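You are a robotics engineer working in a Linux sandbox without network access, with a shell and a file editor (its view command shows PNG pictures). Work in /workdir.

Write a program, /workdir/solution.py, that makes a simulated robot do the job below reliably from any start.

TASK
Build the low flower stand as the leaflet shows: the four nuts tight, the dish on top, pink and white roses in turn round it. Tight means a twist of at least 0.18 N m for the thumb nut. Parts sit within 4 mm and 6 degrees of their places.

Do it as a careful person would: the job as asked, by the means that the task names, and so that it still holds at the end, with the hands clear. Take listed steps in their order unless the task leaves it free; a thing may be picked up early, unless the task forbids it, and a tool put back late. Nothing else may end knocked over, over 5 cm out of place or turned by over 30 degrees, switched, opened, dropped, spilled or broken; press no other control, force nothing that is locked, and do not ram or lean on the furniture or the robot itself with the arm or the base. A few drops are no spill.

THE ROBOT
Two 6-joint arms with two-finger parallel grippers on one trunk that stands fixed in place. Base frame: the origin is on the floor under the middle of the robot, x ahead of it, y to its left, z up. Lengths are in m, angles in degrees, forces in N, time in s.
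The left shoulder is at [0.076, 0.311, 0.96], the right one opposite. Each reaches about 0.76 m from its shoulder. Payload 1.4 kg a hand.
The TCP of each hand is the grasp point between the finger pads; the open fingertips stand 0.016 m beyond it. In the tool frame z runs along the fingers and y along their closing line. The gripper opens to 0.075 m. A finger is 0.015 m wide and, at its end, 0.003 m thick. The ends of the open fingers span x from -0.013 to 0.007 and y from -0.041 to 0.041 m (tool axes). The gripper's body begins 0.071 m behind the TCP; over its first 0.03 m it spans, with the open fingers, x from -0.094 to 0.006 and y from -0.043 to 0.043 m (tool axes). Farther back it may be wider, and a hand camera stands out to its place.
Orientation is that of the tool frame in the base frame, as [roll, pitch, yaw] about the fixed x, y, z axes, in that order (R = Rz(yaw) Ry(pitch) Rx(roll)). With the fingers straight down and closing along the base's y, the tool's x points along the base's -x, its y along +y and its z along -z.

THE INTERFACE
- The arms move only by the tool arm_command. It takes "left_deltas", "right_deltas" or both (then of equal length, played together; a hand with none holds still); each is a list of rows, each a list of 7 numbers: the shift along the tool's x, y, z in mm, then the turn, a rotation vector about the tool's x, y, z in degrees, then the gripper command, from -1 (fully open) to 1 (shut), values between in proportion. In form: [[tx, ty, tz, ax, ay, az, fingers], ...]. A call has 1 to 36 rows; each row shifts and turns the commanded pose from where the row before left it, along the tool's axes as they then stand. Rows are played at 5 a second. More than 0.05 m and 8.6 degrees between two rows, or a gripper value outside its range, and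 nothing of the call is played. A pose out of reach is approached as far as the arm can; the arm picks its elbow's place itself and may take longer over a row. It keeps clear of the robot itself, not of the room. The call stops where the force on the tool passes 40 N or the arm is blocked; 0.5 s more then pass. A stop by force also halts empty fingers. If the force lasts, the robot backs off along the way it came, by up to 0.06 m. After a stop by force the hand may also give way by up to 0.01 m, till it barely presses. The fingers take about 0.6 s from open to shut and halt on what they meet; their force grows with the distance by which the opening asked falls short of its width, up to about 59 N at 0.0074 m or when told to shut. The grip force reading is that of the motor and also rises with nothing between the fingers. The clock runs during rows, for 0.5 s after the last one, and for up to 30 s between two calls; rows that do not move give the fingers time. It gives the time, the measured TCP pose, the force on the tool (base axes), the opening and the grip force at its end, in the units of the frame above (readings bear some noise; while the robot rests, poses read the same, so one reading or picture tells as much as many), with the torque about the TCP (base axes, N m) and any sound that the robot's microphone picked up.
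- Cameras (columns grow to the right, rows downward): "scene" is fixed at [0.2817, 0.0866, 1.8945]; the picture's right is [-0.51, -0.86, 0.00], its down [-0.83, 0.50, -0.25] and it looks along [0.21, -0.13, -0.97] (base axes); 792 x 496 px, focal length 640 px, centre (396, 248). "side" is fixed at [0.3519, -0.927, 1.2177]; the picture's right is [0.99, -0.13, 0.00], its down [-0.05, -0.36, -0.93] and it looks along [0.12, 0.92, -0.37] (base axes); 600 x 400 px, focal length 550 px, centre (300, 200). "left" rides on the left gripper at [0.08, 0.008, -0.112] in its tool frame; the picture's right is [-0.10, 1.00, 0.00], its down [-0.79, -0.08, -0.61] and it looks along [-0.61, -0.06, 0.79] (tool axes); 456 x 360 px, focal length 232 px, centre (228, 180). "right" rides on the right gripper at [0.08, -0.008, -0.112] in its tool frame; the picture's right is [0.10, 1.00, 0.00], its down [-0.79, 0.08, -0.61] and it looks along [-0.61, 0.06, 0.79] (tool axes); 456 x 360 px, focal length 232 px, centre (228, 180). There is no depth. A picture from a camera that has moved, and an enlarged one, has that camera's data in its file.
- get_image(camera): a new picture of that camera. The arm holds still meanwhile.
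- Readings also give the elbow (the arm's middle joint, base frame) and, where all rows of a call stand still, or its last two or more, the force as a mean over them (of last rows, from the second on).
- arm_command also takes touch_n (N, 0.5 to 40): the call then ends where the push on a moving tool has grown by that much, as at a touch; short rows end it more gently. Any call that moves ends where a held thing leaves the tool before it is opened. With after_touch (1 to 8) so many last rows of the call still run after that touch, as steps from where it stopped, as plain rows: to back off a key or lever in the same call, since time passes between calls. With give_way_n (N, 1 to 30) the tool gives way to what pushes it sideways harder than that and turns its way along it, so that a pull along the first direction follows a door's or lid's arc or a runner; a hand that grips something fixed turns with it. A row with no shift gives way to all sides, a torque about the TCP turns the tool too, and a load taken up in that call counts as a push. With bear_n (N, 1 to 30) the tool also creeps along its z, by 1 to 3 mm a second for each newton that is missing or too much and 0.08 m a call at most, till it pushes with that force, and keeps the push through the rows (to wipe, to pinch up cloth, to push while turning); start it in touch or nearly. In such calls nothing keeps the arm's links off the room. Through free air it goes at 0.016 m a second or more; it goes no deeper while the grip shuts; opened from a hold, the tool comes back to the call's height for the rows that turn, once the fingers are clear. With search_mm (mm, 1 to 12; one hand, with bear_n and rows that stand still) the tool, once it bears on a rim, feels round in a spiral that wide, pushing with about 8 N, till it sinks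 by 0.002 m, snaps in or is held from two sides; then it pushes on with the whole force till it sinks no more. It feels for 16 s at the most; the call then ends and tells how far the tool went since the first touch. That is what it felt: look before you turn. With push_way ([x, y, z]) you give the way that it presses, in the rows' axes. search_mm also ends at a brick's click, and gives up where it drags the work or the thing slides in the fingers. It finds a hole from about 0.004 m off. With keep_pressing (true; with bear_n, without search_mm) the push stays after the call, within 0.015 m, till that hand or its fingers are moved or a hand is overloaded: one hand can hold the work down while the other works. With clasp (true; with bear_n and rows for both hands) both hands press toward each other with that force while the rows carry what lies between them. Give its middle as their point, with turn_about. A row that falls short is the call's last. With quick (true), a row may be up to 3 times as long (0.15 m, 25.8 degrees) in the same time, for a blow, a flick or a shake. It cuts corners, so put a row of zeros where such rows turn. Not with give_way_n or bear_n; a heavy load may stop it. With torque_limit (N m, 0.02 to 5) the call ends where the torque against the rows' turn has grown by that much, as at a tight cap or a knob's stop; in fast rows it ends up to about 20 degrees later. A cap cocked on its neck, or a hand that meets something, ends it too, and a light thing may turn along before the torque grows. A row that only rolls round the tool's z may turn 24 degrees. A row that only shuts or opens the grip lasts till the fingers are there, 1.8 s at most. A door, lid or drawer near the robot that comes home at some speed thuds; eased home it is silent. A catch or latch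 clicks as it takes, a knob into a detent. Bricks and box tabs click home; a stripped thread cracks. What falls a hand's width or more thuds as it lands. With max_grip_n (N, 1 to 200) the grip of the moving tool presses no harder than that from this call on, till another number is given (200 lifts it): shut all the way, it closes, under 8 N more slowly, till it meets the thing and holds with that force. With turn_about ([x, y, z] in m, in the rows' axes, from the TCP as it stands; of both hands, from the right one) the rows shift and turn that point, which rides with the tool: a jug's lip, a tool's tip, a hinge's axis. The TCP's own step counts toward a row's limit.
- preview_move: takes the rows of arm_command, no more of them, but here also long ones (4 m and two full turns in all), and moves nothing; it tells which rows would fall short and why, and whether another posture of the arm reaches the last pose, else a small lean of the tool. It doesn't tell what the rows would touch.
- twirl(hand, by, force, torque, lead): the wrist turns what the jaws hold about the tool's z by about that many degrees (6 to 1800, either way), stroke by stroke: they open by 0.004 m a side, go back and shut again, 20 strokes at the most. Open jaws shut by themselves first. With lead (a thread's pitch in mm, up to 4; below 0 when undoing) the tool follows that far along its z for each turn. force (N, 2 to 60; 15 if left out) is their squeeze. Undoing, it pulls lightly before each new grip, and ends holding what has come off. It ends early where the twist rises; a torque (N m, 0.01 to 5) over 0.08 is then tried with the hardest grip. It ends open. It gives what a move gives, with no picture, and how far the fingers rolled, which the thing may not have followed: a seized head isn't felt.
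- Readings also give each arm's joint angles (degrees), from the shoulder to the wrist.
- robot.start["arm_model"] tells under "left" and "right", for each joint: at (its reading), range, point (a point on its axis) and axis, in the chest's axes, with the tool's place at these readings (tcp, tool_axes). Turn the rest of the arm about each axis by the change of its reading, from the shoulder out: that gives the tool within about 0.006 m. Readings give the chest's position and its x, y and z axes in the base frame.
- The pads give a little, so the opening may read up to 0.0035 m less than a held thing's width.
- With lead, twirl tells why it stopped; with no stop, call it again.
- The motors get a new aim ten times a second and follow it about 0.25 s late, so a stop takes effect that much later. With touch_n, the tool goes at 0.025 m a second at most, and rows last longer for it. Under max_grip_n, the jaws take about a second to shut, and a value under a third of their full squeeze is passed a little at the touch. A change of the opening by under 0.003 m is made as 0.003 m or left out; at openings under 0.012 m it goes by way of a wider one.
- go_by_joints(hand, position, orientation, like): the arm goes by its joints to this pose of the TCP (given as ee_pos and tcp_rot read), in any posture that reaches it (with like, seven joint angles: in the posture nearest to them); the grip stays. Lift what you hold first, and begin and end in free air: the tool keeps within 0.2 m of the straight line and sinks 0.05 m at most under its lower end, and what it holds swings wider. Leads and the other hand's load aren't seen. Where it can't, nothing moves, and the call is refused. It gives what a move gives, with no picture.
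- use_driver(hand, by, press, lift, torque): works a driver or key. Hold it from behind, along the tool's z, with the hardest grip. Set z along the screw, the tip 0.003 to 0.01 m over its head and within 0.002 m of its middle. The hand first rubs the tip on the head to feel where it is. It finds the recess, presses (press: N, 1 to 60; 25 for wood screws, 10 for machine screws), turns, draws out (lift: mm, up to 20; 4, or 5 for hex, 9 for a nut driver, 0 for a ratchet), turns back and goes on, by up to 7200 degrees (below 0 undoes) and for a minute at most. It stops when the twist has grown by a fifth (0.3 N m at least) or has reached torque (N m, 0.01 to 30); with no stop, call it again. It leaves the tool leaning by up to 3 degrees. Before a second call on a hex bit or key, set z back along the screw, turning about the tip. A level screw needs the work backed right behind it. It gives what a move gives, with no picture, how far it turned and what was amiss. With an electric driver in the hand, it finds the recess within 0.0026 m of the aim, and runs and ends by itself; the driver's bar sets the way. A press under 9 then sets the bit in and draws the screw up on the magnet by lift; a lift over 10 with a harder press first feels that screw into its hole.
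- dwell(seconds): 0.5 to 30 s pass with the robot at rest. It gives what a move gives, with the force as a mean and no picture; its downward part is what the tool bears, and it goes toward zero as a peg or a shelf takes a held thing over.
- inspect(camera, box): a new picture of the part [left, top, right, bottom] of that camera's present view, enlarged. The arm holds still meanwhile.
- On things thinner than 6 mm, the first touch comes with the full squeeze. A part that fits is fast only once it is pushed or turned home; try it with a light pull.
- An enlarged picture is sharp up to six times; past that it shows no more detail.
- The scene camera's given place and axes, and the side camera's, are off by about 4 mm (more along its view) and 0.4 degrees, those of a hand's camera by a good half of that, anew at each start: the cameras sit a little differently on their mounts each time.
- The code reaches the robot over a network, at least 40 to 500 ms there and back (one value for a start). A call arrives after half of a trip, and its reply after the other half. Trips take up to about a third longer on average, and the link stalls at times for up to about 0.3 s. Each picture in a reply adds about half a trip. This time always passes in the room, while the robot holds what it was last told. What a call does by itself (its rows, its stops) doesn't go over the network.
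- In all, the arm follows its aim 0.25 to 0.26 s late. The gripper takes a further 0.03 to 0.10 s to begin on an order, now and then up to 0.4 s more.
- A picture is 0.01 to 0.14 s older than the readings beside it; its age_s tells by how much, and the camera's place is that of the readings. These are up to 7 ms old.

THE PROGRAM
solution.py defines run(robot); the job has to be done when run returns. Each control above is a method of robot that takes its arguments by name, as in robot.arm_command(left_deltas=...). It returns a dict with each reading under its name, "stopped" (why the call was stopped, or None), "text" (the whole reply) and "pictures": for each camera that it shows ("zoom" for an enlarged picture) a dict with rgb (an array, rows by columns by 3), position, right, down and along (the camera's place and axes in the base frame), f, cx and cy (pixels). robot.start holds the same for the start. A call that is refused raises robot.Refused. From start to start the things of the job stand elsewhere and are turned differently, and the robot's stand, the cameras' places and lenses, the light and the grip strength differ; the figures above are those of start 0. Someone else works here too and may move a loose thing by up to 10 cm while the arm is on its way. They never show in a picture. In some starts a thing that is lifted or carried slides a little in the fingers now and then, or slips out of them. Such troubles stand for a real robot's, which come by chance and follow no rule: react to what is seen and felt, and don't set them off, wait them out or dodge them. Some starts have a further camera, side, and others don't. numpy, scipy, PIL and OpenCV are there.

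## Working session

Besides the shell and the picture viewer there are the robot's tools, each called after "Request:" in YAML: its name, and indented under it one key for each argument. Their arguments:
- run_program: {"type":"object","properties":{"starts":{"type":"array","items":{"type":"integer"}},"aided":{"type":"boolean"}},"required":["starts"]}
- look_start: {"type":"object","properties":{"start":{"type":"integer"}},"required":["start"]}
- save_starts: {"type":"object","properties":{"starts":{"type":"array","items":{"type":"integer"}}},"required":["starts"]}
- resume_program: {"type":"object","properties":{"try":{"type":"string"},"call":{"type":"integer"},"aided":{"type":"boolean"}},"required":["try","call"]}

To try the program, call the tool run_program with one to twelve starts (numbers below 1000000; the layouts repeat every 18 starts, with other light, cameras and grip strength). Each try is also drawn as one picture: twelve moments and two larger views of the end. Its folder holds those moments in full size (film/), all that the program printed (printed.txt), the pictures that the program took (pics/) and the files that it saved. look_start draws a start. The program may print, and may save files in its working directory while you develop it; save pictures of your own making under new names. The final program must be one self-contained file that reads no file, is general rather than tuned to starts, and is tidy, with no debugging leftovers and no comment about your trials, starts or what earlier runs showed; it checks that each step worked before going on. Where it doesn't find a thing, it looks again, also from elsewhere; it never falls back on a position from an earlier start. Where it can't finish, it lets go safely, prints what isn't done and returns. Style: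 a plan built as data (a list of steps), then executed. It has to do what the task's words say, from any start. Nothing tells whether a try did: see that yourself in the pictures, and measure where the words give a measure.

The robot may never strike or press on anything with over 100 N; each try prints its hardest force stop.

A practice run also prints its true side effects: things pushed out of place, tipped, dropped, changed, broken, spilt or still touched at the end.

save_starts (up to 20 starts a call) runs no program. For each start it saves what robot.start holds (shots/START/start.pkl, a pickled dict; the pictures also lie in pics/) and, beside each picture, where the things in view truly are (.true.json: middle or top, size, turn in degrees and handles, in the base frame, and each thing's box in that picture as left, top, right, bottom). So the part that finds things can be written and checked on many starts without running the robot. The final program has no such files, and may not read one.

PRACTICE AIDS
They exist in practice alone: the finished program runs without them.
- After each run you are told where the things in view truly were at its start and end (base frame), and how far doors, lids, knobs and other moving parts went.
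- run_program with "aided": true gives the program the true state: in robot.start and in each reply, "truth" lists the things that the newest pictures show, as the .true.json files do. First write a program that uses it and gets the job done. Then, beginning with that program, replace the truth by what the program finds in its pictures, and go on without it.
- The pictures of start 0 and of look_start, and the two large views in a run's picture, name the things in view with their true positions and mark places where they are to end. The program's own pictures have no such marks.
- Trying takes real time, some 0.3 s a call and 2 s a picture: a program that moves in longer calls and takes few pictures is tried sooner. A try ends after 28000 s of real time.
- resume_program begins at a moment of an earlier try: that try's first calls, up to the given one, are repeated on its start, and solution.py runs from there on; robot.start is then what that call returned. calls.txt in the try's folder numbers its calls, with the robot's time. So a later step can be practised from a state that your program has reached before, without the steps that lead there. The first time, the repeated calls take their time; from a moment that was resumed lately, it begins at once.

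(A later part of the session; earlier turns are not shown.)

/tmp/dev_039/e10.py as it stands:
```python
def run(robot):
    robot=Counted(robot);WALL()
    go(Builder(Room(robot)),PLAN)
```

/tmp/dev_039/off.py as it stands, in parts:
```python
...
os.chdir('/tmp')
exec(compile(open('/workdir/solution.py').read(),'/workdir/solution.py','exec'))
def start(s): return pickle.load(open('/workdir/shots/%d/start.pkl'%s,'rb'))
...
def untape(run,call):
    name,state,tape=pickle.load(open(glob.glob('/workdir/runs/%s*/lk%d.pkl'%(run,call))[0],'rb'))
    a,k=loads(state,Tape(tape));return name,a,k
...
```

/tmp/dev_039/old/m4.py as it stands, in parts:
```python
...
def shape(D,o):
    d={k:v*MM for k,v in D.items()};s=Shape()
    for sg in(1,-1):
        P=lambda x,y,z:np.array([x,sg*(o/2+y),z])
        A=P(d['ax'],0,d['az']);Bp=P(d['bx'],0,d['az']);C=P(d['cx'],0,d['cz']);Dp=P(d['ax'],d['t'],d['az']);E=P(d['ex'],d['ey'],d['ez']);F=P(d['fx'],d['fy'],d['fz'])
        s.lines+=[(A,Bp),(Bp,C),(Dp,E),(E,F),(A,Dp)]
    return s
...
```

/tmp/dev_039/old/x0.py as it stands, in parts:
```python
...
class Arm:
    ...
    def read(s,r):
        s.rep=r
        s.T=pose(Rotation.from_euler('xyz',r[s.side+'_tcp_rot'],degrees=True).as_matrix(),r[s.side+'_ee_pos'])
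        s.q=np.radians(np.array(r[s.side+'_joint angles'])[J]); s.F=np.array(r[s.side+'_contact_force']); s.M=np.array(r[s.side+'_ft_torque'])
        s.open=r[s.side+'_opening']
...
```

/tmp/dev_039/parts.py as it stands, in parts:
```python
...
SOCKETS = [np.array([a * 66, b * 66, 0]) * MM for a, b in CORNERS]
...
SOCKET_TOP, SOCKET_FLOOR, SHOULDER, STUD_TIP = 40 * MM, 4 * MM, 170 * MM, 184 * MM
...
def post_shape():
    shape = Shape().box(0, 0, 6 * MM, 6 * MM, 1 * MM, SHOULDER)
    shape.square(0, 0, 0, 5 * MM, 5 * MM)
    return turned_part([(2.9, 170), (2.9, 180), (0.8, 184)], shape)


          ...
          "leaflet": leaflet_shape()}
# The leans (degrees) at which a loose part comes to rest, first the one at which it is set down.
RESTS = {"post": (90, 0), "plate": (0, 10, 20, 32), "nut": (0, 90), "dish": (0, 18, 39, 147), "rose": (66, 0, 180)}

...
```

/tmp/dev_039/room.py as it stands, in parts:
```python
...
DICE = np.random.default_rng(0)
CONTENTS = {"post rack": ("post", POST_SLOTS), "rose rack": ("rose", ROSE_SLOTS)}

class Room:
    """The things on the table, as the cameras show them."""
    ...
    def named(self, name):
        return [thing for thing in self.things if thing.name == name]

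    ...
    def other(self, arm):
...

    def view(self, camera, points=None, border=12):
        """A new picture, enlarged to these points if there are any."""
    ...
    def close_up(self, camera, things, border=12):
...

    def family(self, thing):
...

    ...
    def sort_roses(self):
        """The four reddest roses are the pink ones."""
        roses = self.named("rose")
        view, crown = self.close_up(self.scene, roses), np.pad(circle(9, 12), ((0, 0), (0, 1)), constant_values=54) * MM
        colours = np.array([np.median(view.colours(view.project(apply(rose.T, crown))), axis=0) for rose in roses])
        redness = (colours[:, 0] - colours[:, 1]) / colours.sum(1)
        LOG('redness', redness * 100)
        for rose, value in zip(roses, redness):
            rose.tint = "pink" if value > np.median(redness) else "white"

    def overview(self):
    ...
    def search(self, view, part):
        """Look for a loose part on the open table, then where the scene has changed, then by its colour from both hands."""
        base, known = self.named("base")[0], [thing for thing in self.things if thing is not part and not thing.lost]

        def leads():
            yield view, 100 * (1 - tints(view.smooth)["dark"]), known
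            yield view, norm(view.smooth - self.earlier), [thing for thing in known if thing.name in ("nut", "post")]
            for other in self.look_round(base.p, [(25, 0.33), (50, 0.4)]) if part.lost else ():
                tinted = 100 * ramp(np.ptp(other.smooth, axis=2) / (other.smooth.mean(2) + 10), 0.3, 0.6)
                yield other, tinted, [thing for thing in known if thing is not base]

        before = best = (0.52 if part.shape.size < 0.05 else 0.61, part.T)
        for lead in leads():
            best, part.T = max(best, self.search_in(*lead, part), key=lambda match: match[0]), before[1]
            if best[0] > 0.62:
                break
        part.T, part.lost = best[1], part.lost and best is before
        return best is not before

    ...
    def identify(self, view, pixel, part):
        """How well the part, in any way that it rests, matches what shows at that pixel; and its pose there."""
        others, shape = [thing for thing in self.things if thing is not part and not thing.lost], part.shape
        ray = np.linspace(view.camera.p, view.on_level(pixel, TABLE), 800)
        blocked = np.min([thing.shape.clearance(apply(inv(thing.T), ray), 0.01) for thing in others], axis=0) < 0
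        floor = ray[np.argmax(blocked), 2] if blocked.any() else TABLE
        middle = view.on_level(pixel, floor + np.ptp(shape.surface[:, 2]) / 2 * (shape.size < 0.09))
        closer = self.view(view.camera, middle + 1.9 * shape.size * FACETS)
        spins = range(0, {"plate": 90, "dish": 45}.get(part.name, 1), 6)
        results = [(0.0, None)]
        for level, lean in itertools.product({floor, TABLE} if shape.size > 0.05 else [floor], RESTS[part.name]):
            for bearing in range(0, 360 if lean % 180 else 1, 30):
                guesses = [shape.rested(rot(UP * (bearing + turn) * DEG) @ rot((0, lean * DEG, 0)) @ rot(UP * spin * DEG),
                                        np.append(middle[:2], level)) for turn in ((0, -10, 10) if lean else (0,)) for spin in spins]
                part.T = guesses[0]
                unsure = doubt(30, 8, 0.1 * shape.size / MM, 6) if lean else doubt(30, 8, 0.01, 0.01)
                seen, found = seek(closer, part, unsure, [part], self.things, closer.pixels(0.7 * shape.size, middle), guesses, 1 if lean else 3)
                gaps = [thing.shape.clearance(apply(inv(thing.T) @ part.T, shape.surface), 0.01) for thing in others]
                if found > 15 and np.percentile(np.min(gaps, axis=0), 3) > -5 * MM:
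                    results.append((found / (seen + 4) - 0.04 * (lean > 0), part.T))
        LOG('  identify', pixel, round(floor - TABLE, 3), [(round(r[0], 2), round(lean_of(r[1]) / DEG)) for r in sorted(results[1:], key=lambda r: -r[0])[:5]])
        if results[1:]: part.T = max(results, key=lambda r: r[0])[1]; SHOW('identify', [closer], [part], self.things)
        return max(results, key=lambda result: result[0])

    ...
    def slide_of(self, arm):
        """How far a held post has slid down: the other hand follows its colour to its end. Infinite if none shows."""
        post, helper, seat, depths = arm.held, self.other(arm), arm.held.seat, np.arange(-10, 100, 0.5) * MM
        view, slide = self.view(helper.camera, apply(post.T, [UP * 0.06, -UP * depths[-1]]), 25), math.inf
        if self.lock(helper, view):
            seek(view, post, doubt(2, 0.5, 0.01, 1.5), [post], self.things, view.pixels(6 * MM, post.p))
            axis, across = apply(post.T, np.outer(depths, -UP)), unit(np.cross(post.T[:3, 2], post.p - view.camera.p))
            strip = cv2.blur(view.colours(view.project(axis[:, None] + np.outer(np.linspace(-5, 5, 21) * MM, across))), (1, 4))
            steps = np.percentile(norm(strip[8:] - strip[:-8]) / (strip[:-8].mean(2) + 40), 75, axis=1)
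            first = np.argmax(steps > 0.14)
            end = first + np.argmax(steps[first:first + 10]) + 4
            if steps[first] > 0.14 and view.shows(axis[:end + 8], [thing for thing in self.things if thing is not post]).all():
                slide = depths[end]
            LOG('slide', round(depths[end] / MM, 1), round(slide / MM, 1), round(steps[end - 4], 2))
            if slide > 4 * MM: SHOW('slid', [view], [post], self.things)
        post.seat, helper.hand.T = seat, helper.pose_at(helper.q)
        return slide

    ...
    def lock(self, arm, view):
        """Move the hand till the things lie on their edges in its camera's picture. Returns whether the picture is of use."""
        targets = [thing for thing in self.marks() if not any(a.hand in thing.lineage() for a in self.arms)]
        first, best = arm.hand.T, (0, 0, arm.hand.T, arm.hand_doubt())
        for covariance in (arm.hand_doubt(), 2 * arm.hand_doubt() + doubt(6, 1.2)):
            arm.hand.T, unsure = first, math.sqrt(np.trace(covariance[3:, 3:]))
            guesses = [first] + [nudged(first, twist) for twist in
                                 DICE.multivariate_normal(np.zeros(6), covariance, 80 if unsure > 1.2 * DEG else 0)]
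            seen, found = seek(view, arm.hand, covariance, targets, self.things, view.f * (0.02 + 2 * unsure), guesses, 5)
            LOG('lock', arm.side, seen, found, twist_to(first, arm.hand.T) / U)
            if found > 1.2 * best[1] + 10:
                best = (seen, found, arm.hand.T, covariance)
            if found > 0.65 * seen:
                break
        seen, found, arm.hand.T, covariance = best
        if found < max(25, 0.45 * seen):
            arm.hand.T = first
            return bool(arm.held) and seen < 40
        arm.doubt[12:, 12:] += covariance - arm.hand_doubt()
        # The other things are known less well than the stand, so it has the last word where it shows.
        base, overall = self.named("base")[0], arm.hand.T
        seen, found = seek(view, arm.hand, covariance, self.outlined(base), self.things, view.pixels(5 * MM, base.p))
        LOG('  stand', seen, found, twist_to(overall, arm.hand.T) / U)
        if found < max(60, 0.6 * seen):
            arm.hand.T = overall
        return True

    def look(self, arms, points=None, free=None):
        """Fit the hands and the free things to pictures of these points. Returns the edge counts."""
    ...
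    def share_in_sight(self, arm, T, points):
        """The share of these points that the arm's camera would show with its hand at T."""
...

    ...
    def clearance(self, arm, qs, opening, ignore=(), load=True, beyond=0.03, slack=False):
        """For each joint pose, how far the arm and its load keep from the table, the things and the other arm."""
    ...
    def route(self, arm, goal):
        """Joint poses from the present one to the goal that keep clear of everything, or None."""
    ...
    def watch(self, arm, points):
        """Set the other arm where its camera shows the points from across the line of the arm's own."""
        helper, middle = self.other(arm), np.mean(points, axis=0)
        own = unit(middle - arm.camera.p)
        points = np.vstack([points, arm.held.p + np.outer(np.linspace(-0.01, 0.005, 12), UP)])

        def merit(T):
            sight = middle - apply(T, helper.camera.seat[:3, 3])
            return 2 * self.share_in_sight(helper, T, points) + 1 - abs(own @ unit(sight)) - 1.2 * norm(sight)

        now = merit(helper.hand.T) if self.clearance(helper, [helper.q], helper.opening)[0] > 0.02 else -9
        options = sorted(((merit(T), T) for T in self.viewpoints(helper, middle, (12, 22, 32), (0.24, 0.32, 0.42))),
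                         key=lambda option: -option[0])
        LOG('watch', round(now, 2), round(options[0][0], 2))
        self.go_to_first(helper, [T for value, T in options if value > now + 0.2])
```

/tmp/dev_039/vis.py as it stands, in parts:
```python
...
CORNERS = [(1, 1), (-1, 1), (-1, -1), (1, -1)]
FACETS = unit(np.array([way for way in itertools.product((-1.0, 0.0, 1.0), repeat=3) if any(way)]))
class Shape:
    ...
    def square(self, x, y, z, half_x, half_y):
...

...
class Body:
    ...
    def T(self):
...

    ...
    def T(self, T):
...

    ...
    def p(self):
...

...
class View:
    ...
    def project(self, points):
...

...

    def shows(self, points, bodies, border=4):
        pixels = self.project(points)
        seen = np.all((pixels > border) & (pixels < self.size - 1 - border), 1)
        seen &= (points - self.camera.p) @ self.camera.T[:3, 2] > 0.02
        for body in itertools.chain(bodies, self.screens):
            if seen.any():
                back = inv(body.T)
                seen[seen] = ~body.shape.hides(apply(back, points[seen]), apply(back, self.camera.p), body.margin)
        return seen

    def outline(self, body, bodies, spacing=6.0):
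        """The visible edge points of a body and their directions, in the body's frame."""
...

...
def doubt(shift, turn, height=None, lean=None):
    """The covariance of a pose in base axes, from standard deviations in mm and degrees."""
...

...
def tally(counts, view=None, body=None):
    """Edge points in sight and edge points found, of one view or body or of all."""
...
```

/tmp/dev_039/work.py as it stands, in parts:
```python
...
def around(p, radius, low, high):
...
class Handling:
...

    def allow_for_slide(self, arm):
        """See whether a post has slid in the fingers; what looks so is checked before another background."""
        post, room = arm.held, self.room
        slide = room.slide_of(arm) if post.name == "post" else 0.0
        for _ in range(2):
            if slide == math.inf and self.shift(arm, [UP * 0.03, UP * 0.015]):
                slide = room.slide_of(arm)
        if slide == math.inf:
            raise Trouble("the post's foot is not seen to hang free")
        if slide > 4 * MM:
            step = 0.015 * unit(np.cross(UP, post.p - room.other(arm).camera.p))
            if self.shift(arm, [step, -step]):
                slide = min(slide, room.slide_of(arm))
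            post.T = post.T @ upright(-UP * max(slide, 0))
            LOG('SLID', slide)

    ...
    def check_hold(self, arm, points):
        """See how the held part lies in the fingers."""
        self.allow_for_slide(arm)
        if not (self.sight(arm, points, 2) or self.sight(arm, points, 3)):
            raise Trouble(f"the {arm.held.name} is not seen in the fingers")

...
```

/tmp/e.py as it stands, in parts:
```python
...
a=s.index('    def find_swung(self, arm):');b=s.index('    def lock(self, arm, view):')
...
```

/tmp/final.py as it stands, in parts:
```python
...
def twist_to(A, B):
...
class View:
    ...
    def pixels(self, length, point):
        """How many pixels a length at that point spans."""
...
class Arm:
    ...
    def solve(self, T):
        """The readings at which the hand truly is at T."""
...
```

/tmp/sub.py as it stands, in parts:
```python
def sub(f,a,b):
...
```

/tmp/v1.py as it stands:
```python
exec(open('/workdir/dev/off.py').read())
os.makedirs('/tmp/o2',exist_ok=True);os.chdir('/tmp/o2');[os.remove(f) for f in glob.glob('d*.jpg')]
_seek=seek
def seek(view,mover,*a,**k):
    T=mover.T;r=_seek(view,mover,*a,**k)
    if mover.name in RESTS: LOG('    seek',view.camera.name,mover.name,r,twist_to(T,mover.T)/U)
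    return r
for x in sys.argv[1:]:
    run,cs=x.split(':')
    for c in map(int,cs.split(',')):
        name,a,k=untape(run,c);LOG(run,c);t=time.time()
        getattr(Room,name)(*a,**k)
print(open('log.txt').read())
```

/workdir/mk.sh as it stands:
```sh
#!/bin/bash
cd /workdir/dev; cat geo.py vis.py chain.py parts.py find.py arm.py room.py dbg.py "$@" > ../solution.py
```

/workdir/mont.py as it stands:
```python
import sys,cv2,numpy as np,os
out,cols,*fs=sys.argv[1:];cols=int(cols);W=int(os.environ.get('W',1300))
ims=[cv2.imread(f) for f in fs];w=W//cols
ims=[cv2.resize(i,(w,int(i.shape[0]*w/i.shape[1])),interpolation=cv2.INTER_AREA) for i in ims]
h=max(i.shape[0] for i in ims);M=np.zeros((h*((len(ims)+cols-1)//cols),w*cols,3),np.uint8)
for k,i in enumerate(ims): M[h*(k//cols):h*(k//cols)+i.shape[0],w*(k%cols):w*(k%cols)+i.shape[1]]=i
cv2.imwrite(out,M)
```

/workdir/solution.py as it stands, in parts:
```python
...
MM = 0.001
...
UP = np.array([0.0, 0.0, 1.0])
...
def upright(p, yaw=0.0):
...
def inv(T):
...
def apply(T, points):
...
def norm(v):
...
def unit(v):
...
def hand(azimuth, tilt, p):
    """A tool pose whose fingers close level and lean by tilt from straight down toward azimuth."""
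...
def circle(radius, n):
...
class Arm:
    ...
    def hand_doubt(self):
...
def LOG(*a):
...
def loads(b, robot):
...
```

View /tmp/m.jpg

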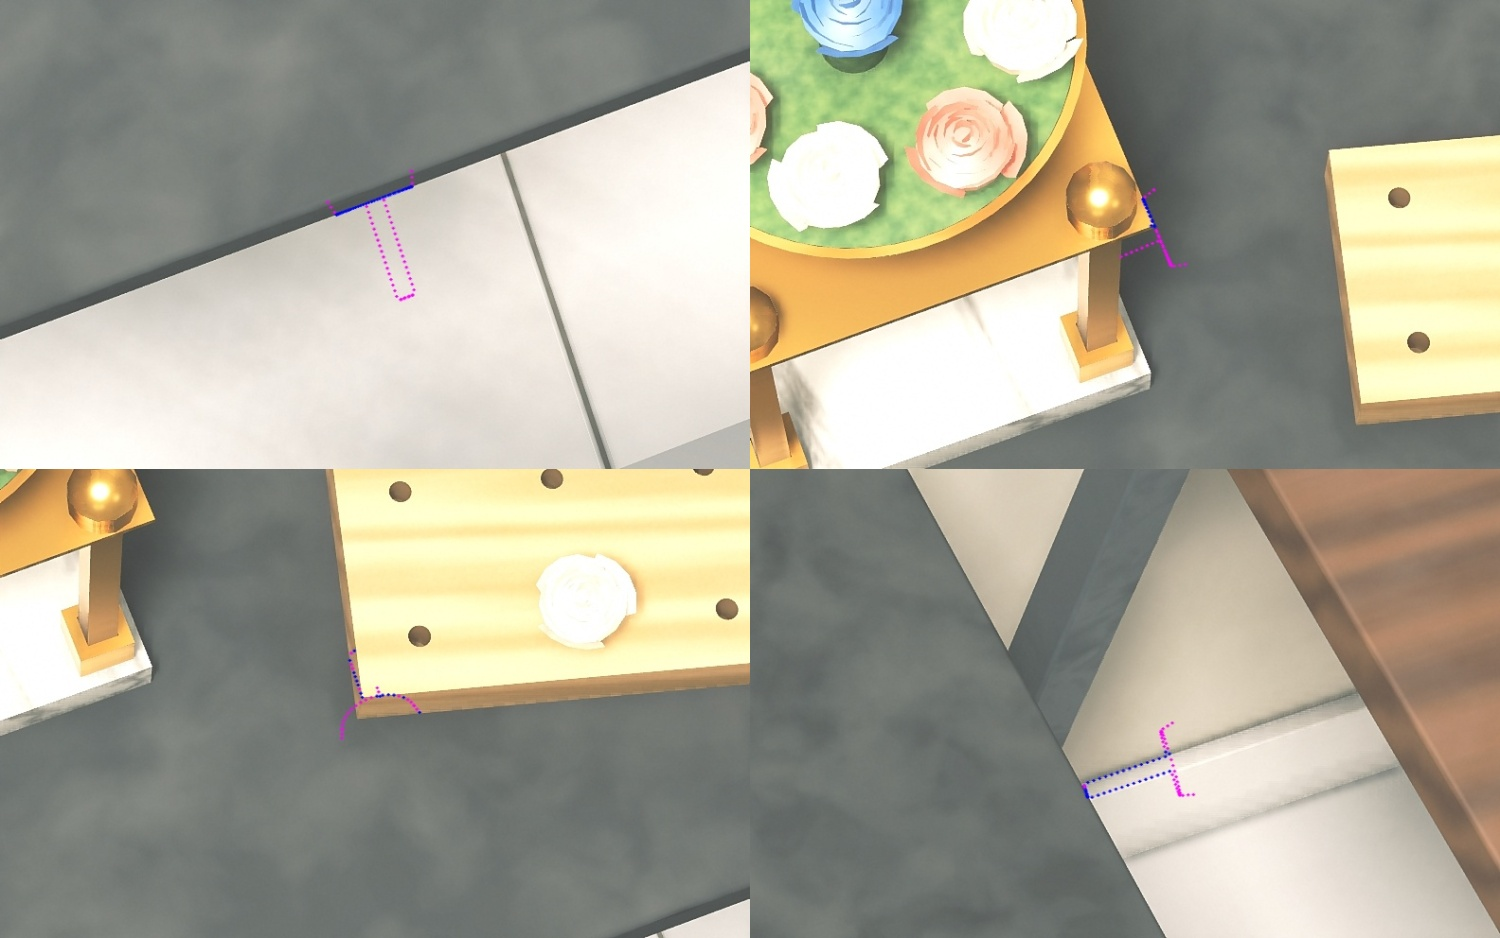

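```bash
cd /workdir; cat > /tmp/ed1.py <<'EOF'
exec(open('/tmp/sub.py').read())
sub('parts.py','''    shape.square(0, 0, 0, 5 * MM, 5 * MM)
''','''    shape.square(0, 0, 0, 5 * MM, 5 * MM)
    shape.lines += [(np.array([6 * a, 6 * b, 0]) * MM, np.array([6 * a, 6 * b, 18]) * MM) for a, b in CORNERS]
''')
sub('parts.py','''# The leans (degrees) at which a loose part comes to rest, first the one at which it is set down.
RESTS = {"post": (90, 0), ''','''# The leans (degrees) at which a loose part comes to rest, first the one at which it is set down.
RESTS = {"post": (90, 0, 80), ''')
sub('room.py','''                unsure = doubt(30, 8, 0.1 * shape.size / MM, 6) if lean else doubt(30, 8, 0.01, 0.01)
''','''                unsure = doubt(30, 8, 0.1 * shape.size / MM, 6) if lean % 90 else doubt(30, 8, 0.01, 0.01)
''')
sub('room.py','''                    results.append((found / (seen + 4) - 0.04 * (lean > 0), part.T))
''','''                    unlikely = 0.04 * (lean > 0) + 0.08 * (part.name == "post" and lean % 90 > 0)
                    results.append((found / (max(seen, 0.7 * len(closer.outline(part, [part])[0])) + 4) - unlikely, part.T))
''')
sub('room.py','''        first, best = arm.hand.T, (0, 0, arm.hand.T, arm.hand_doubt())
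''','''        first, best = arm.hand.T, (0, -10)
''')
sub('room.py','''            return bool(arm.held) and seen < 40
''','''            return seen < 50
''')
sub('room.py','''        view, crown = self.close_up(self.scene, roses), np.pad(circle(9, 12), ((0, 0), (0, 1)), constant_values=54) * MM
        colours = np.array([np.median(view.colours(view.project(apply(rose.T, crown))), axis=0) for rose in roses])
        redness = (colours[:, 0] - colours[:, 1]) / colours.sum(1)
        LOG('redness', redness * 100)
        for rose, value in zip(roses, redness):
            rose.tint = "pink" if value > np.median(redness) else "white"
''','''        view = self.close_up(self.scene, roses)
        colours = np.array([view.colour_at(apply(rose.T, CROWN)) for rose in roses])
        redness = (colours[:, 0] - colours[:, 1]) / colours.sum(1)
        LOG('redness', redness * 100)
        for rose, colour, value in zip(roses, colours, redness):
            rose.tint, rose.colour, rose.slot = "pink" if value > np.median(redness) else "white", colour, rose.seat

    def back_in_rack(self, view, rose):
        """Whether a rose that has gone astray shows by its colour in its slot; it then belongs to the rack again."""
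        rack = self.named("rose rack")[0]
        crown = apply(rack.T @ rose.slot, CROWN)
        LOG('SLOT', view.colour_at(crown), rose.colour)
        if not view.shows(crown, self.family(self.named("base")[0])).all() or norm(view.colour_at(crown) - rose.colour) > 0.1 * norm(rose.colour):
            return False
        rose.holder, rose.seat, rose.lost = rack, rose.slot, False
        return True
''')
sub('room.py','''        base, known = self.named("base")[0], [thing for thing in self.things if thing is not part and not thing.lost]

''','''        if part.name == "rose" and self.back_in_rack(view, part):
            return True
        base, known = self.named("base")[0], [thing for thing in self.things if thing is not part and not thing.lost]

''')
sub('room.py','''CONTENTS = {''','''CROWN = np.pad(circle(9, 12), ((0, 0), (0, 1)), constant_values=54) * MM
CONTENTS = {''')
sub('vis.py','''    def shows(self, points, bodies, border=4):
''','''    def colour_at(self, points):
        return np.median(self.colours(self.project(points)), axis=0)

    def shows(self, points, bodies, border=4):
''')
EOF
python /tmp/ed1.py; cp solution.py /tmp/sol_039.py; ./mk.sh work.py e10.py
cat > /tmp/v2.py <<'EOF'
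# colour of each slot in every overview of a run against the colour at the survey
exec(open('/workdir/dev/off.py').read())
import re
P,A=[],[]
for d in sorted(glob.glob('/workdir/runs/039_start*')):
    cks=sorted(int(re.findall(r'ck(\d+)',f)[0]) for f in glob.glob(d+'/ck*.pkl'))
    ws=[loads(open(d+'/ck%d.pkl'%c,'rb').read(),None) for c in cks[1:]]
    room=ws[0].room;slots=[r.seat for r in room.named('rose')]
    def cols(room):
        v=room.lenses[room.scene];v.smooth=room.earlier.astype(np.float32);rack=room.named('rose rack')[0]
        return [v.colour_at(apply(rack.T@s,CROWN)) for s in slots],[v.shows(apply(rack.T@s,CROWN),room.family(room.named('base')[0])).all() for s in slots]
    c0,_=cols(room);p,a=[],[]
    for w0,w in zip(ws,ws[1:]):
        c,vis=cols(w.room)
        for i,r in enumerate(w0.room.named('rose')):
            if not vis[i]: continue
            e=norm(c[i]-c0[i])/norm(c0[i]);now=w.room.named('rose')[i]
            if r.holder and r.holder.name=='rose rack': p.append(e)
            elif r.holder and r.holder.name=='dish': a.append(e)
    print(d[-2:],'present max %.3f'%max(p),'absent',np.sort(np.unique(np.round(a,2)))[:5],c0[0],c0[1])
EOF
export OMP_NUM_THREADS=1; python /tmp/v2.py
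```

```text
65 present max 0.050 absent [0.14 0.15 0.16 0.17 0.18] [220.24 211.85 187.54] [211.59 134.07 107.59]
66 present max 0.102 absent [0.13 0.14 0.15 0.16 0.17] [164.69  92.48  74.96] [176.55 159.57 129.53]
67 present max 0.045 absent [0.12 0.13 0.14 0.15 0.18] [190.27 120.69  97.5 ] [195.4  185.36 162.66]
68 present max 0.065 absent [0.13 0.14 0.15 0.16 0.17] [242.36 237.64 217.77] [235.34 164.22 126.38]
69 present max 0.025 absent [0.13 0.14 0.15 0.16 0.17] [247.88 235.47 205.93] [247.08 159.82 126.86]
70 present max 0.005 absent [] [214.27 124.86  98.18] [221.75 198.65 170.62]
71 present max 0.554 absent [0.1  0.11 0.14 0.15 0.16] [224.35 153.52 120.83] [227.65 217.04 195.2 ]
72 present max 0.034 absent [0.16 0.17 0.18 0.19 0.2 ] [215.29 191.71 160.04] [205.7  117.96  90.25]
73 present max 0.050 absent [0.12 0.13 0.14 0.15 0.17] [251.44 179.55 144.55] [253.78 252.56 236.56]
74 present max 0.050 absent [0.11 0.12 0.13 0.16 0.17] [233.15 224.45 199.45] [233.11 154.46 120.87]
75 present max 0.051 absent [0.12 0.13 0.14 0.15 0.16] [206.9  126.63 103.84] [213.2  203.3  182.96]
76 present max 0.041 absent [0.12 0.13 0.14 0.15 0.21] [206.31 131.84 109.47] [214.03 205.78 186.77]
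```

```bash
cd /workdir; sed -i 's|e=norm(c\[i\]-c0\[i\])/norm(c0\[i\])|e=norm(unit(c[i])-unit(c0[i]))|; s/np.round(a,2)/np.round(a,3)*100/; s/%max(p)/%(100*max(p)),np.sort(p)[-4:]*100/' /tmp/v2.py; export OMP_NUM_THREADS=1; python /tmp/v2.py
```

```text
65 present max 2.033 [1.17 1.33 1.73 2.03] absent [11.8 12.  12.2 12.5 12.6] [220.24 211.85 187.54] [211.59 134.07 107.59]
66 present max 5.322 [1.18 1.29 1.65 5.32] absent [11.3 11.5 11.6 11.8 12.1] [164.69  92.48  74.96] [176.55 159.57 129.53]
67 present max 2.182 [1.22 1.97 2.11 2.18] absent [10.  10.1 10.8 11.1 11.2] [190.27 120.69  97.5 ] [195.4  185.36 162.66]
68 present max 3.479 [2.29 2.6  2.64 3.48] absent [ 9.7  9.9 10.  10.2 10.3] [242.36 237.64 217.77] [235.34 164.22 126.38]
69 present max 2.301 [0.89 1.01 1.57 2.3 ] absent [10.  10.2 10.3 10.4 10.5] [247.88 235.47 205.93] [247.08 159.82 126.86]
70 present max 0.311 [0.26 0.28 0.31 0.31] absent [] [214.27 124.86  98.18] [221.75 198.65 170.62]
71 present max 16.600 [ 2.23  4.1   7.64 16.6 ] absent [8.2 8.3 8.4 8.5 8.6] [224.35 153.52 120.83] [227.65 217.04 195.2 ]
72 present max 1.024 [0.65 0.73 0.92 1.02] absent [12.3 12.4 12.5 12.6 12.7] [215.29 191.71 160.04] [205.7  117.96  90.25]
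73 present max 3.368 [1.52 1.79 2.95 3.37] absent [8.4 8.6 8.7 8.9 9.1] [251.44 179.55 144.55] [253.78 252.56 236.56]
74 present max 1.865 [1.08 1.4  1.51 1.87] absent [ 9.9 10.  10.1 10.2 10.3] [233.15 224.45 199.45] [233.11 154.46 120.87]
75 present max 1.898 [1.64 1.65 1.73 1.9 ] absent [11.2 11.3 11.4 11.5 11.7] [206.9  126.63 103.84] [213.2  203.3  182.96]
76 present max 1.691 [1.47 1.57 1.6  1.69] absent [11.  11.1 11.3 11.4 11.5] [206.31 131.84 109.47] [214.03 205.78 186.77]
```

```bash
cd /workdir; cat > /tmp/ed2.py <<'EOF'
exec(open('/tmp/sub.py').read())
sub('room.py','''        colours = np.array([view.colour_at(apply(rose.T, CROWN)) for rose in roses])
        redness = (colours[:, 0] - colours[:, 1]) / colours.sum(1)
        LOG('redness', redness * 100)
        for rose, colour, value in zip(roses, colours, redness):
            rose.tint, rose.colour, rose.slot = "pink" if value > np.median(redness) else "white", colour, rose.seat
''','''        hues = np.array([view.hue(apply(rose.T, CROWN)) for rose in roses])
        redness = hues[:, 0] - hues[:, 1]
        LOG('redness', redness * 100)
        for rose, hue, value in zip(roses, hues, redness):
            rose.tint, rose.hue, rose.slot = "pink" if value > np.median(redness) else "white", hue, rose.seat
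''')
sub('room.py','''        LOG('SLOT', view.colour_at(crown), rose.colour)
        if not view.shows(crown, self.family(self.named("base")[0])).all() or norm(view.colour_at(crown) - rose.colour) > 0.1 * norm(rose.colour):
''','''        LOG('SLOT', norm(view.hue(crown) - rose.hue))
        if norm(view.hue(crown) - rose.hue) > 0.06 or not view.shows(crown, self.family(self.named("base")[0])).all():
''')
sub('vis.py','''    def colour_at(self, points):
        return np.median(self.colours(self.project(points)), axis=0)
''','''    def hue(self, points):
        """The usual colour at these points, without its brightness."""
        return unit(np.median(self.colours(self.project(points)), axis=0))
''')
EOF
python /tmp/ed2.py; ./mk.sh work.py e10.py
cat > /tmp/v3.py <<'EOF'
import sys
src=open('/workdir/dev/off.py').read()
if sys.argv[1]=='old': src=src.replace('/workdir/solution.py','/tmp/sol_039.py')
exec(src)
import re
tag=sys.argv[1];os.makedirs('/tmp/o'+tag,exist_ok=True);os.chdir('/tmp/o'+tag);SHOWING[0]=0
Room.look=Room.look.__closure__[0].cell_contents;Room.slide_of=Room.slide_of.__closure__[0].cell_contents
out={}
for run in sys.argv[2:]:
  run='039_start'+run
  for c in sorted(int(re.findall(r'lk(\d+)',f)[0]) for f in glob.glob('/workdir/runs/%s/lk*.pkl'%run)):
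    if c>300: break
    name,a,k=untape(run,c);CALLS[0]=c
    room=a[0];post=next((x.held for x in room.arms if x.held and x.held.name=='post'),None)
    if post is None: continue
    s0=post.seat;r=getattr(Room,name)(*a,**k)
    if name=='look': out[run,c]=('look',(inv(s0)@post.seat)[2,3]/MM,tally(r,body=post),post.T)
    else: out[run,c]=('slide',r/MM)
pickle.dump(out,open('out.pkl','wb'))
EOF
export OMP_NUM_THREADS=1; (python /tmp/v3.py old 65 66 67 68 69 70 71 72 73 74 75 76 &  python /tmp/v3.py new 65 66 67 68 69 70 71 72 73 74 75 76; wait)
cat > /tmp/v4.py <<'EOF'
import pickle,numpy as np
o=pickle.load(open('/tmp/oold/out.pkl','rb'));n=pickle.load(open('/tmp/onew/out.pkl','rb'))
L=[k for k in o if o[k][0]=='look' and '70' not in k[0]]
for d in (o,n):
    z=np.array([d[k][1] for k in L]);r=np.array([d[k][2][1]/max(d[k][2][0],1) for k in L]);print(len(z),z.mean().round(2),z.std().round(2),np.percentile(z,[0,5,50,95,100]).round(1),np.percentile(r,[0,5,50]).round(2))
for k in o:
    if o[k][0]=='look' and ('70' in k[0] and k[1]<175 or np.abs(o[k][3][:3,3]-n[k][3][:3,3]).max()>.0015): print(k,round(o[k][1],1),o[k][2],'|',round(n[k][1],1),n[k][2],((n[k][3]-o[k][3])[:3,3]*1000).round(1))
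    if o[k][0]=='slide' and abs(o[k][1]-n[k][1])>1: print(k,o[k],n[k])
EOF
python /tmp/v4.py 2>/dev/null
```

```text
199 0.18 0.61 [-1.7 -0.5  0.   1.2  4.8] [0.6  0.77 0.89]
199 0.26 0.68 [-1.1 -0.5  0.   1.4  4.8] [0.62 0.81 0.91]
('039_start70', 55) 2.0 (138, 124) | 2.1 (198, 185) [ 0. -0. -0.]
('039_start70', 59) 0.2 (157, 129) | 0.1 (211, 184) [ 0.1 -0.  -0. ]
('039_start70', 64) 0.0 (83, 79) | 0.0 (83, 79) [0. 0. 0.]
('039_start70', 97) -11.3 (145, 129) | 0.9 (202, 184) [-0.1 -0.2 11.8]
('039_start70', 101) 0.9 (141, 125) | 2.0 (215, 151) [-0.1  0.2  1.1]
('039_start70', 106) -3.2 (133, 124) | -3.1 (183, 138) [-0.  0.  0.]
('039_start70', 110) -2.9 (131, 118) | -2.9 (176, 127) [-0. -0.  0.]
('039_start70', 113) 0.3 (128, 112) | 3.3 (180, 122) [-0.4 -0.3  3.2]
('039_start70', 117) -0.7 (134, 124) | -0.7 (182, 128) [ 0. -0.  0.]
('039_start70', 122) -0.9 (128, 110) | -0.9 (173, 117) [-0.  0. -0.]
('039_start70', 126) 1.7 (140, 127) | 1.7 (191, 132) [ 0. -0.  0.]
('039_start70', 131) -3.6 (132, 117) | -1.6 (174, 126) [ 0.2 -0.1  2. ]
('039_start70', 135) -3.7 (135, 109) | -3.8 (166, 112) [-0.1 -0.  -0. ]
('039_start70', 139) -0.8 (137, 112) | -0.8 (167, 113) [ 0.  0. -0.]
('039_start70', 144) -2.9 (130, 105) | -2.9 (157, 112) [-0.1  0.   0. ]
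('039_start70', 166) -4.7 (135, 81) | -4.7 (159, 81) [ 0. -0.  0.]
('039_start70', 169) 1.4 (137, 67) | 1.4 (161, 68) [-0. -0.  0.]
('039_start70', 174) -2.7 (124, 69) | -2.1 (146, 74) [-0.6  0.   0.7]
('039_start70', 198) -4.8 (128, 75) | -5.6 (147, 73) [-13.1   0.2   0.5]
('039_start70', 246) 3.3 (126, 64) | 1.0 (160, 55) [12.9  0.8  0. ]
('039_start70', 277) 10.2 (126, 65) | 0.6 (164, 50) [23.8 -0.3 -6.6]
('039_start70', 286) -2.6 (103, 58) | -1.9 (133, 65) [-15.3  -3.2   1.4]
('039_start70', 290) -3.7 (94, 69) | -0.2 (114, 70) [-0.   0.1  4.2]
('039_start70', 294) 0.3 (143, 43) | 0.6 (167, 39) [2.2 0.1 0.9]
('039_start71', 216) 0.5 (137, 94) | 0.8 (193, 123) [-0.8 -3.   0.4]
('039_start72', 154) -0.7 (138, 115) | 3.9 (197, 174) [ 0.  -0.   4.6]
('039_start74', 147) -1.7 (152, 123) | -0.1 (205, 185) [-0.5  0.2  1.6]
```

```bash
cd /workdir; cat > /tmp/ed3.py <<'EOF'
exec(open('/tmp/sub.py').read())
sub('room.py','np.arange(-10, 100, 0.5) * MM','np.arange(-25, 100, 0.5) * MM')
sub('work.py','''        if slide > 4 * MM:
            step =''','''        if abs(slide) > 4 * MM:
            step =''')
sub('work.py','''                slide = min(slide, room.slide_of(arm))
            post.T = post.T @ upright(-UP * max(slide, 0))
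''','''                slide = np.median([0, slide, room.slide_of(arm)])
            post.T = post.T @ upright(-UP * slide)
''')
EOF
python /tmp/ed3.py; ./mk.sh work.py e10.py
cat > /tmp/v5.py <<'EOF'
import sys
src=open('/workdir/dev/off.py').read()
if sys.argv[1]=='old': src=src.replace('/workdir/solution.py','/tmp/sol_039.py')
exec(src)
import re
tag=sys.argv[1];os.makedirs('/tmp/o'+tag,exist_ok=True);os.chdir('/tmp/o'+tag);SHOWING[0]=0
Room.slide_of=Room.slide_of.__closure__[0].cell_contents
out={}
for d in sorted(glob.glob('/workdir/runs/03[239]_start*')):
  run=d.split('/')[-1]
  for l in open(d+'/log.txt'):
    m=re.match(r'\[(\d+) \d+\] slide ',l)
    if not m: continue
    c=int(m[1])
    try: name,a,k=untape(run,c)
    except Exception as e: continue
    if name=='slide_of': out[run,c]=Room.slide_of(*a,**k)/MM
pickle.dump(out,open('out.pkl','wb'))
EOF
export OMP_NUM_THREADS=1; (python /tmp/v5.py old &  python /tmp/v5.py new; wait); python -c "
import pickle
o=pickle.load(open('/tmp/oold/out.pkl','rb'));n=pickle.load(open('/tmp/onew/out.pkl','rb'))
print(len(o))
for k in o:
    if not abs(o[k]-n[k])<1.1 or abs(n[k])>4: print(k,round(o[k],1),round(n[k],1))
"
```

```text
275
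('033_start53', 52) 3.0 0.0
('033_start53', 155) 5.0 5.0
('033_start54', 189) 5.0 5.0
('033_start56', 114) 5.0 5.0
('033_start56', 228) 5.0 5.0
('033_start57', 93) 5.5 5.5
('033_start59', 77) 11.5 11.5
('033_start59', 79) 10.5 10.5
('033_start59', 93) inf inf
('033_start59', 161) inf inf
('033_start59', 163) inf inf
('033_start60', 186) 14.0 14.0
('033_start60', 188) 14.5 14.5
('033_start61', 193) 4.5 5.0
('033_start62', 160) -7.5 -8.5
('033_start62', 164) -7.5 -8.0
('033_start62', 186) 23.5 -15.0
('033_start62', 188) 9.0 -15.0
('033_start62', 190) -6.5 -23.0
('033_start62', 203) -5.0 -23.0
('033_start62', 225) 24.0 -15.0
('033_start62', 227) 9.0 -15.5
('033_start62', 229) -6.5 -23.0
('033_start62', 258) 24.0 -14.5
('033_start62', 260) 8.5 -15.0
('033_start62', 262) -7.5 -8.5
('033_start62', 270) -6.5 -22.5
('033_start62', 278) 4.0 -11.0
('039_start65', 157) 1.0 inf
('039_start66', 49) 4.5 4.5
('039_start66', 51) 6.0 6.0
('039_start66', 139) 1.0 inf
('039_start69', 50) 26.5 26.5
('039_start69', 52) 26.0 26.0
('039_start70', 104) -7.5 -9.5
('039_start70', 108) -8.0 -14.5
('039_start70', 120) 1.0 -15.0
('039_start70', 129) 4.0 -15.0
('039_start70', 133) 4.0 -21.0
('039_start70', 142) 3.5 -20.5
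('039_start70', 160) 38.5 38.5
('039_start70', 162) 38.5 38.5
('039_start70', 164) -5.5 -20.5
('039_start70', 172) 1.0 -16.5
('039_start70', 176) -8.0 -19.5
('039_start70', 187) 2.0 -14.5
('039_start70', 196) -8.0 -10.5
('039_start70', 200) 4.0 -21.0
('039_start70', 215) -7.5 -11.0
('039_start70', 219) 3.5 -13.5
('039_start70', 237) 27.5 27.5
('039_start70', 239) 27.5 27.5
('039_start70', 241) -2.0 -21.0
('039_start70', 267) 1.5 -15.0
('039_start70', 271) 4.0 -15.0
('039_start70', 284) 3.5 -18.5
('039_start70', 288) -8.0 -23.0
('039_start70', 304) -6.0 -7.5
('039_start71', 148) inf inf
('039_start71', 150) inf inf
('039_start71', 152) inf inf
('039_start72', 138) 2.0 inf
('039_start72', 150) 4.5 4.5
('039_start73', 184) 0.5 inf
('039_start74', 140) 1.5 inf
('039_start76', 150) 0.5 inf
```

```bash
cd /workdir; export OMP_NUM_THREADS=1; python /tmp/v1.py 039_start65:157 039_start66:139 039_start72:138 039_start73:184 039_start74:140 039_start76:150 039_start71:148,150,152 | grep "slide\|start"; cd /tmp/o2; W=1700 python /workdir/mont.py /tmp/m.jpg 3 d*.jpg
```

```text
[0 0] 039_start65 157
[0 0] slide -22.0 inf 0.63
[0 0] 039_start66 139
[0 0] slide -22.0 inf 0.34
[0 0] 039_start72 138
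[0 0] slide -21.5 inf 0.39
[0 0] 039_start73 184
[0 0] slide -20.0 inf 0.65
[0 0] 039_start74 140
[0 0] slide -22.5 inf 0.16
[0 0] 039_start76 150
[0 0] slide -22.0 inf 0.41
[0 0] 039_start71 148
[0 0] slide -12.0 inf 0.5
[0 0] 039_start71 150
[0 0] slide 15.0 inf 2.31
[0 0] 039_start71 152
[0 0] slide 42.0 inf 2.11
```

View /tmp/m.jpg

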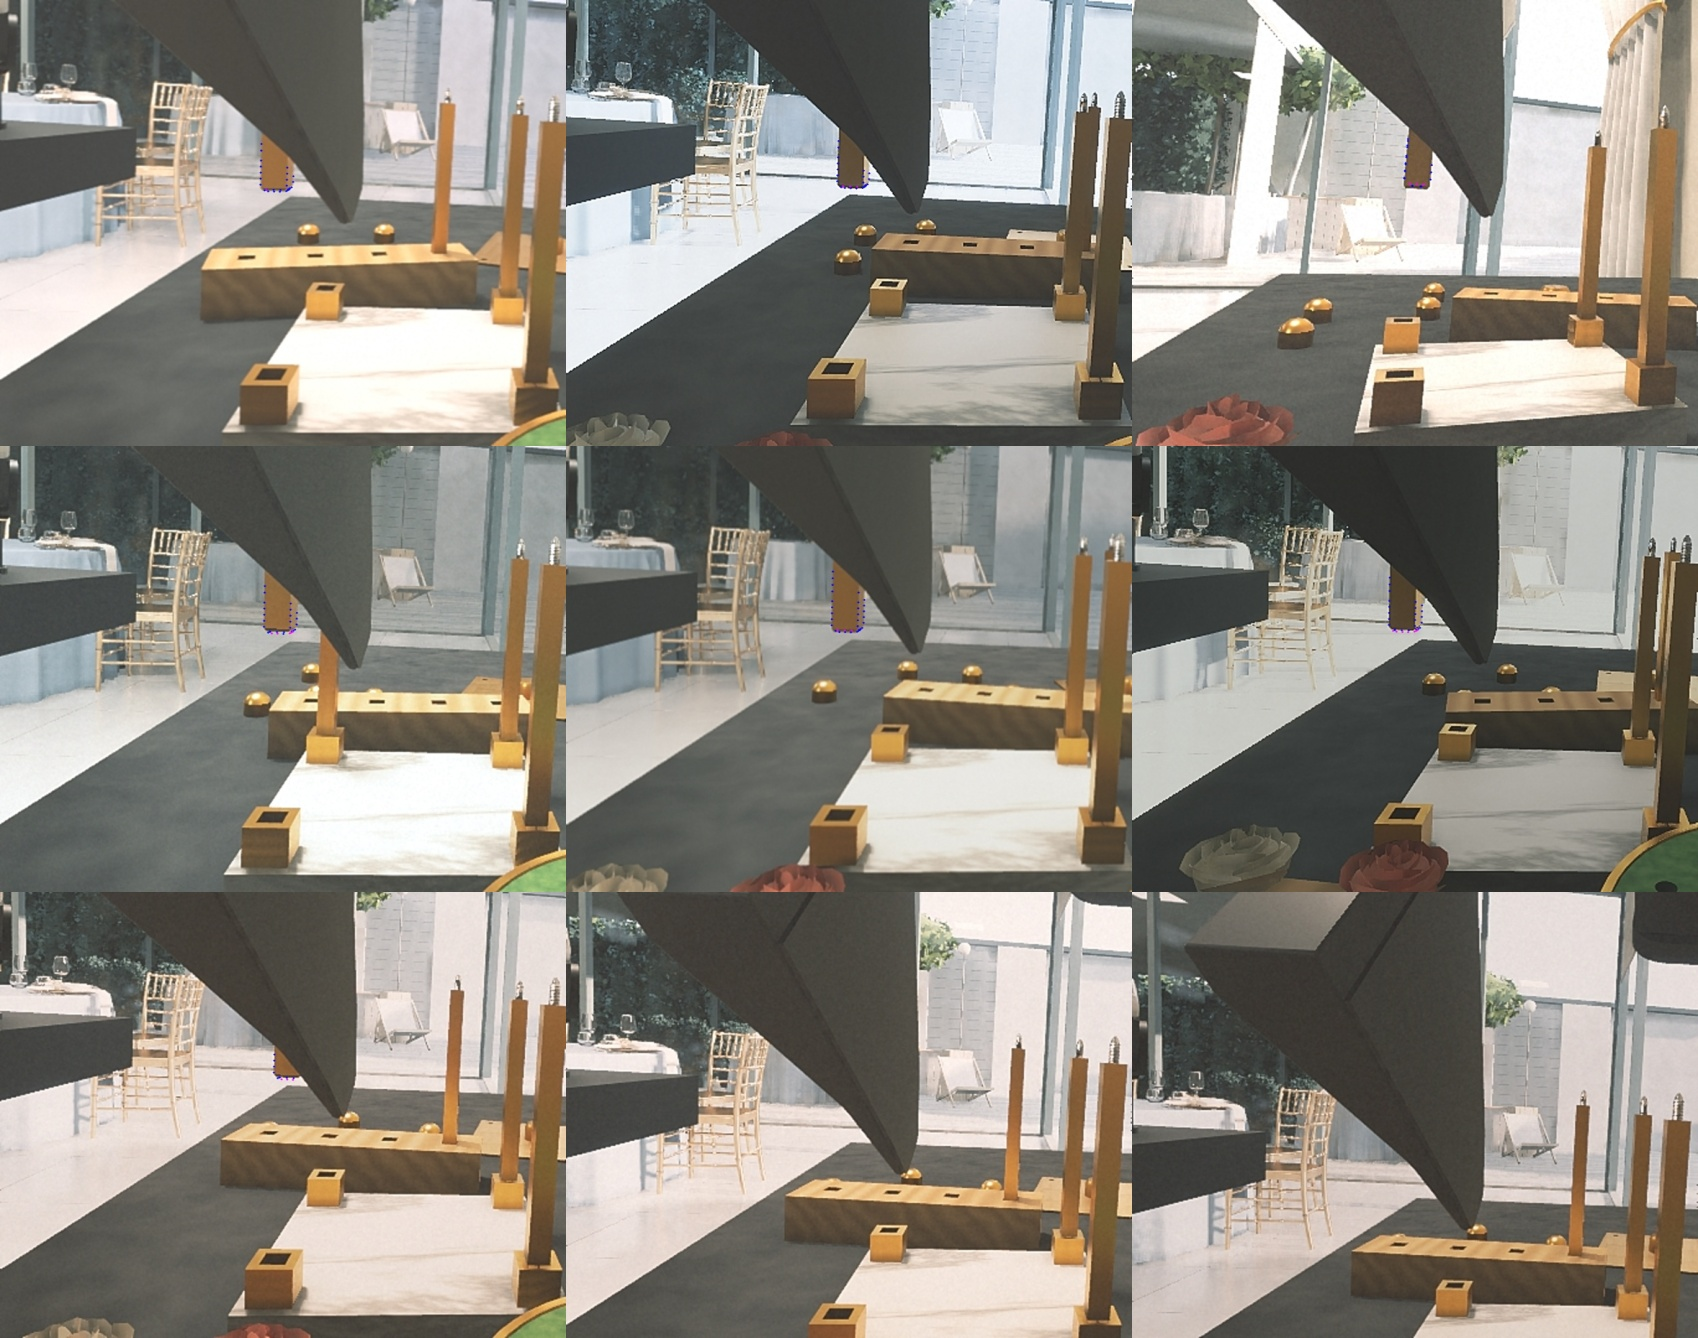

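```bash
cd /workdir; cat > /tmp/ed4.py <<'EOF'
exec(open('/tmp/sub.py').read())
sub('room.py','''        post, helper, seat, depths = arm.held, self.other(arm), arm.held.seat, np.arange(-25, 100, 0.5) * MM
        view, slide = self.view(helper.camera, apply(post.T, [UP * 0.06, -UP * depths[-1]]), 25), math.inf
        if self.lock(helper, view):
            seek(view, post, doubt(2, 0.5, 0.01, 1.5), [post], self.things, view.pixels(6 * MM, post.p))
''','''        post, helper, seat = arm.held, self.other(arm), arm.held.seat
        view, slide = self.view(helper.camera, apply(post.T, [UP * 0.06, -UP * 0.1]), 25), math.inf
        if self.lock(helper, view):
            seek(view, post, doubt(2, 0.5, 0.01, 1.5), [post], self.things, view.pixels(6 * MM, post.p))
            others = [thing for thing in self.things if thing is not post]
            depths = np.arange(-25 if view.shows(apply(post.T, UP * 0.025 + 0.007 * FACETS), others).all() else -10, 100, 0.5) * MM
''')
sub('room.py','''view.shows(axis[:end + 8], [thing for thing in self.things if thing is not post]).all():''','''view.shows(axis[:end + 8], others).all():''')
sub('room.py','''        points = np.vstack([points, arm.held.p + np.outer(np.linspace(-0.01, 0.005, 12), UP)])
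''','''        points = np.vstack([points, arm.held.p + np.outer(np.linspace(-0.01, 0.04 if arm.held.name == "post" else 0.005, 12), UP)])
''')
sub('work.py','''    def allow_for_slide(self, arm):
''','''    def allow_for_slide(self, arm, points):
''')
sub('work.py','''[UP * 0.03, UP * 0.015]):
''','''[UP * 0.03, UP * 0.015]):
                room.watch(arm, points)
''')
sub('work.py','''        self.allow_for_slide(arm)
        if not (''','''        self.allow_for_slide(arm, points)
        if not (''')
sub('work.py','''            self.allow_for_slide(arm)
''','''            self.allow_for_slide(arm, points)
''')
EOF
python /tmp/ed4.py; ./mk.sh work.py e10.py; export OMP_NUM_THREADS=1; python /tmp/v5.py new;  python -c "
import pickle
o=pickle.load(open('/tmp/oold/out.pkl','rb'));n=pickle.load(open('/tmp/onew/out.pkl','rb'))
print(len(o))
for k in o:
    if not abs(o[k]-n[k])<1.1 and k[0][-2:] not in ('62','70'): print(k,round(o[k],1),round(n[k],1))
"; grep -h "watch" runs/039_start71/log.txt | head -12; cat > /tmp/v6.py <<'EOF'
exec(open('/workdir/dev/off.py').read())
os.makedirs('/tmp/o2',exist_ok=True);os.chdir('/tmp/o2')
for run,c in [('039_start71',148),('039_start71',152),('039_start65',157),('039_start73',184),('039_start72',138),('039_start70',93),('039_start66',49)]:
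    name,(room,arm),k=untape(run,c);helper=room.other(arm)
    base=room.named('base')[0];m=min((apply(base.T,s+UP*SOCKET_TOP) for s in SOCKETS),key=lambda p:norm((p-arm.held.p)[:2]))
    def first(a,poses,gap=.045):
        for i,T in enumerate(poses):
            q=a.solve(T)
            if room.clearance(a,[q],a.opening,beyond=gap+.005)[0]>gap and room.route(a,q):
                LOG('moved',i,twist_to(a.hand.T,T)/U,[room.share_in_sight(a,T,(arm.held.p+UP*z)[None]) for z in (0,.02,.04,.06)]);return
        LOG('stays',len(poses))
    room.go_to_first=first;LOG(run,c,(arm.held.p-m)/MM);room.watch(arm,around(m,.02,-.02,.06))
print(open('log.txt').read())
EOF
python /tmp/v6.py | grep -v route
```

```text
275
('033_start53', 52) 3.0 0.0
('033_start59', 93) inf inf
('033_start59', 161) inf inf
('033_start59', 163) inf inf
('039_start71', 148) inf inf
('039_start71', 150) inf inf
('039_start71', 152) inf inf
[47 101] watch -0.51 2.23
[51 114] watch 1.93 2.35
[93 212] watch -0.51 2.33
[98 228] watch 2.25 2.35
[145 331] watch -0.35 2.56
[164 368] watch 0.19 2.61
[168 382] watch 2.07 2.68
[208 471] watch -0.35 2.57
[213 486] watch 2.25 2.68
[270 612] watch -0.06 1.46
[311 714] watch -0.12 2.22
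[414 988] watch -0.68 1.73
[0 0] 039_start71 148 [ 0.53  0.86 90.9 ]
[0 0] watch 1.76 2.56
[0 0] moved 5 [-98.31 -24.08 -28.51  10.32  -1.48   9.91] [np.float64(1.0), np.float64(1.0), np.float64(1.0), np.float64(1.0)]
[0 0] 039_start71 152 [ -0.07   0.82 146.89]
[0 0] watch 1.19 2.28
[0 0] moved 0 [-98.31 -24.08 -28.51  10.32  -1.48   9.91] [np.float64(1.0), np.float64(1.0), np.float64(1.0), np.float64(0.0)]
[0 0] 039_start65 157 [ 0.43  0.61 92.2 ]
[0 0] watch 1.86 2.56
[0 0] moved 4 [-99.33  -8.66  -0.49   0.19  -0.28  10.02] [np.float64(1.0), np.float64(1.0), np.float64(1.0), np.float64(1.0)]
[0 0] 039_start73 184 [ 1.86 -0.32 92.81]
[0 0] watch 1.95 2.55
[0 0] moved 4 [-99.53 -24.28 -29.42  10.24  -1.14  10.03] [np.float64(1.0), np.float64(1.0), np.float64(1.0), np.float64(1.0)]
[0 0] 039_start72 138 [-1.17  0.21 91.39]
[0 0] watch 2.0 2.6
[0 0] moved 3 [-54.17   8.37   2.32   0.36  -1.08  25.33] [np.float64(1.0), np.float64(1.0), np.float64(1.0), np.float64(1.0)]
[0 0] 039_start70 93 [ 0.97 -0.36 91.68]
[0 0] watch 2.11 2.21
[0 0] stays 0
[0 0] 039_start66 49 [-1.38  1.82 88.93]
[0 0] watch 2.12 2.23
[0 0] stays 0
```

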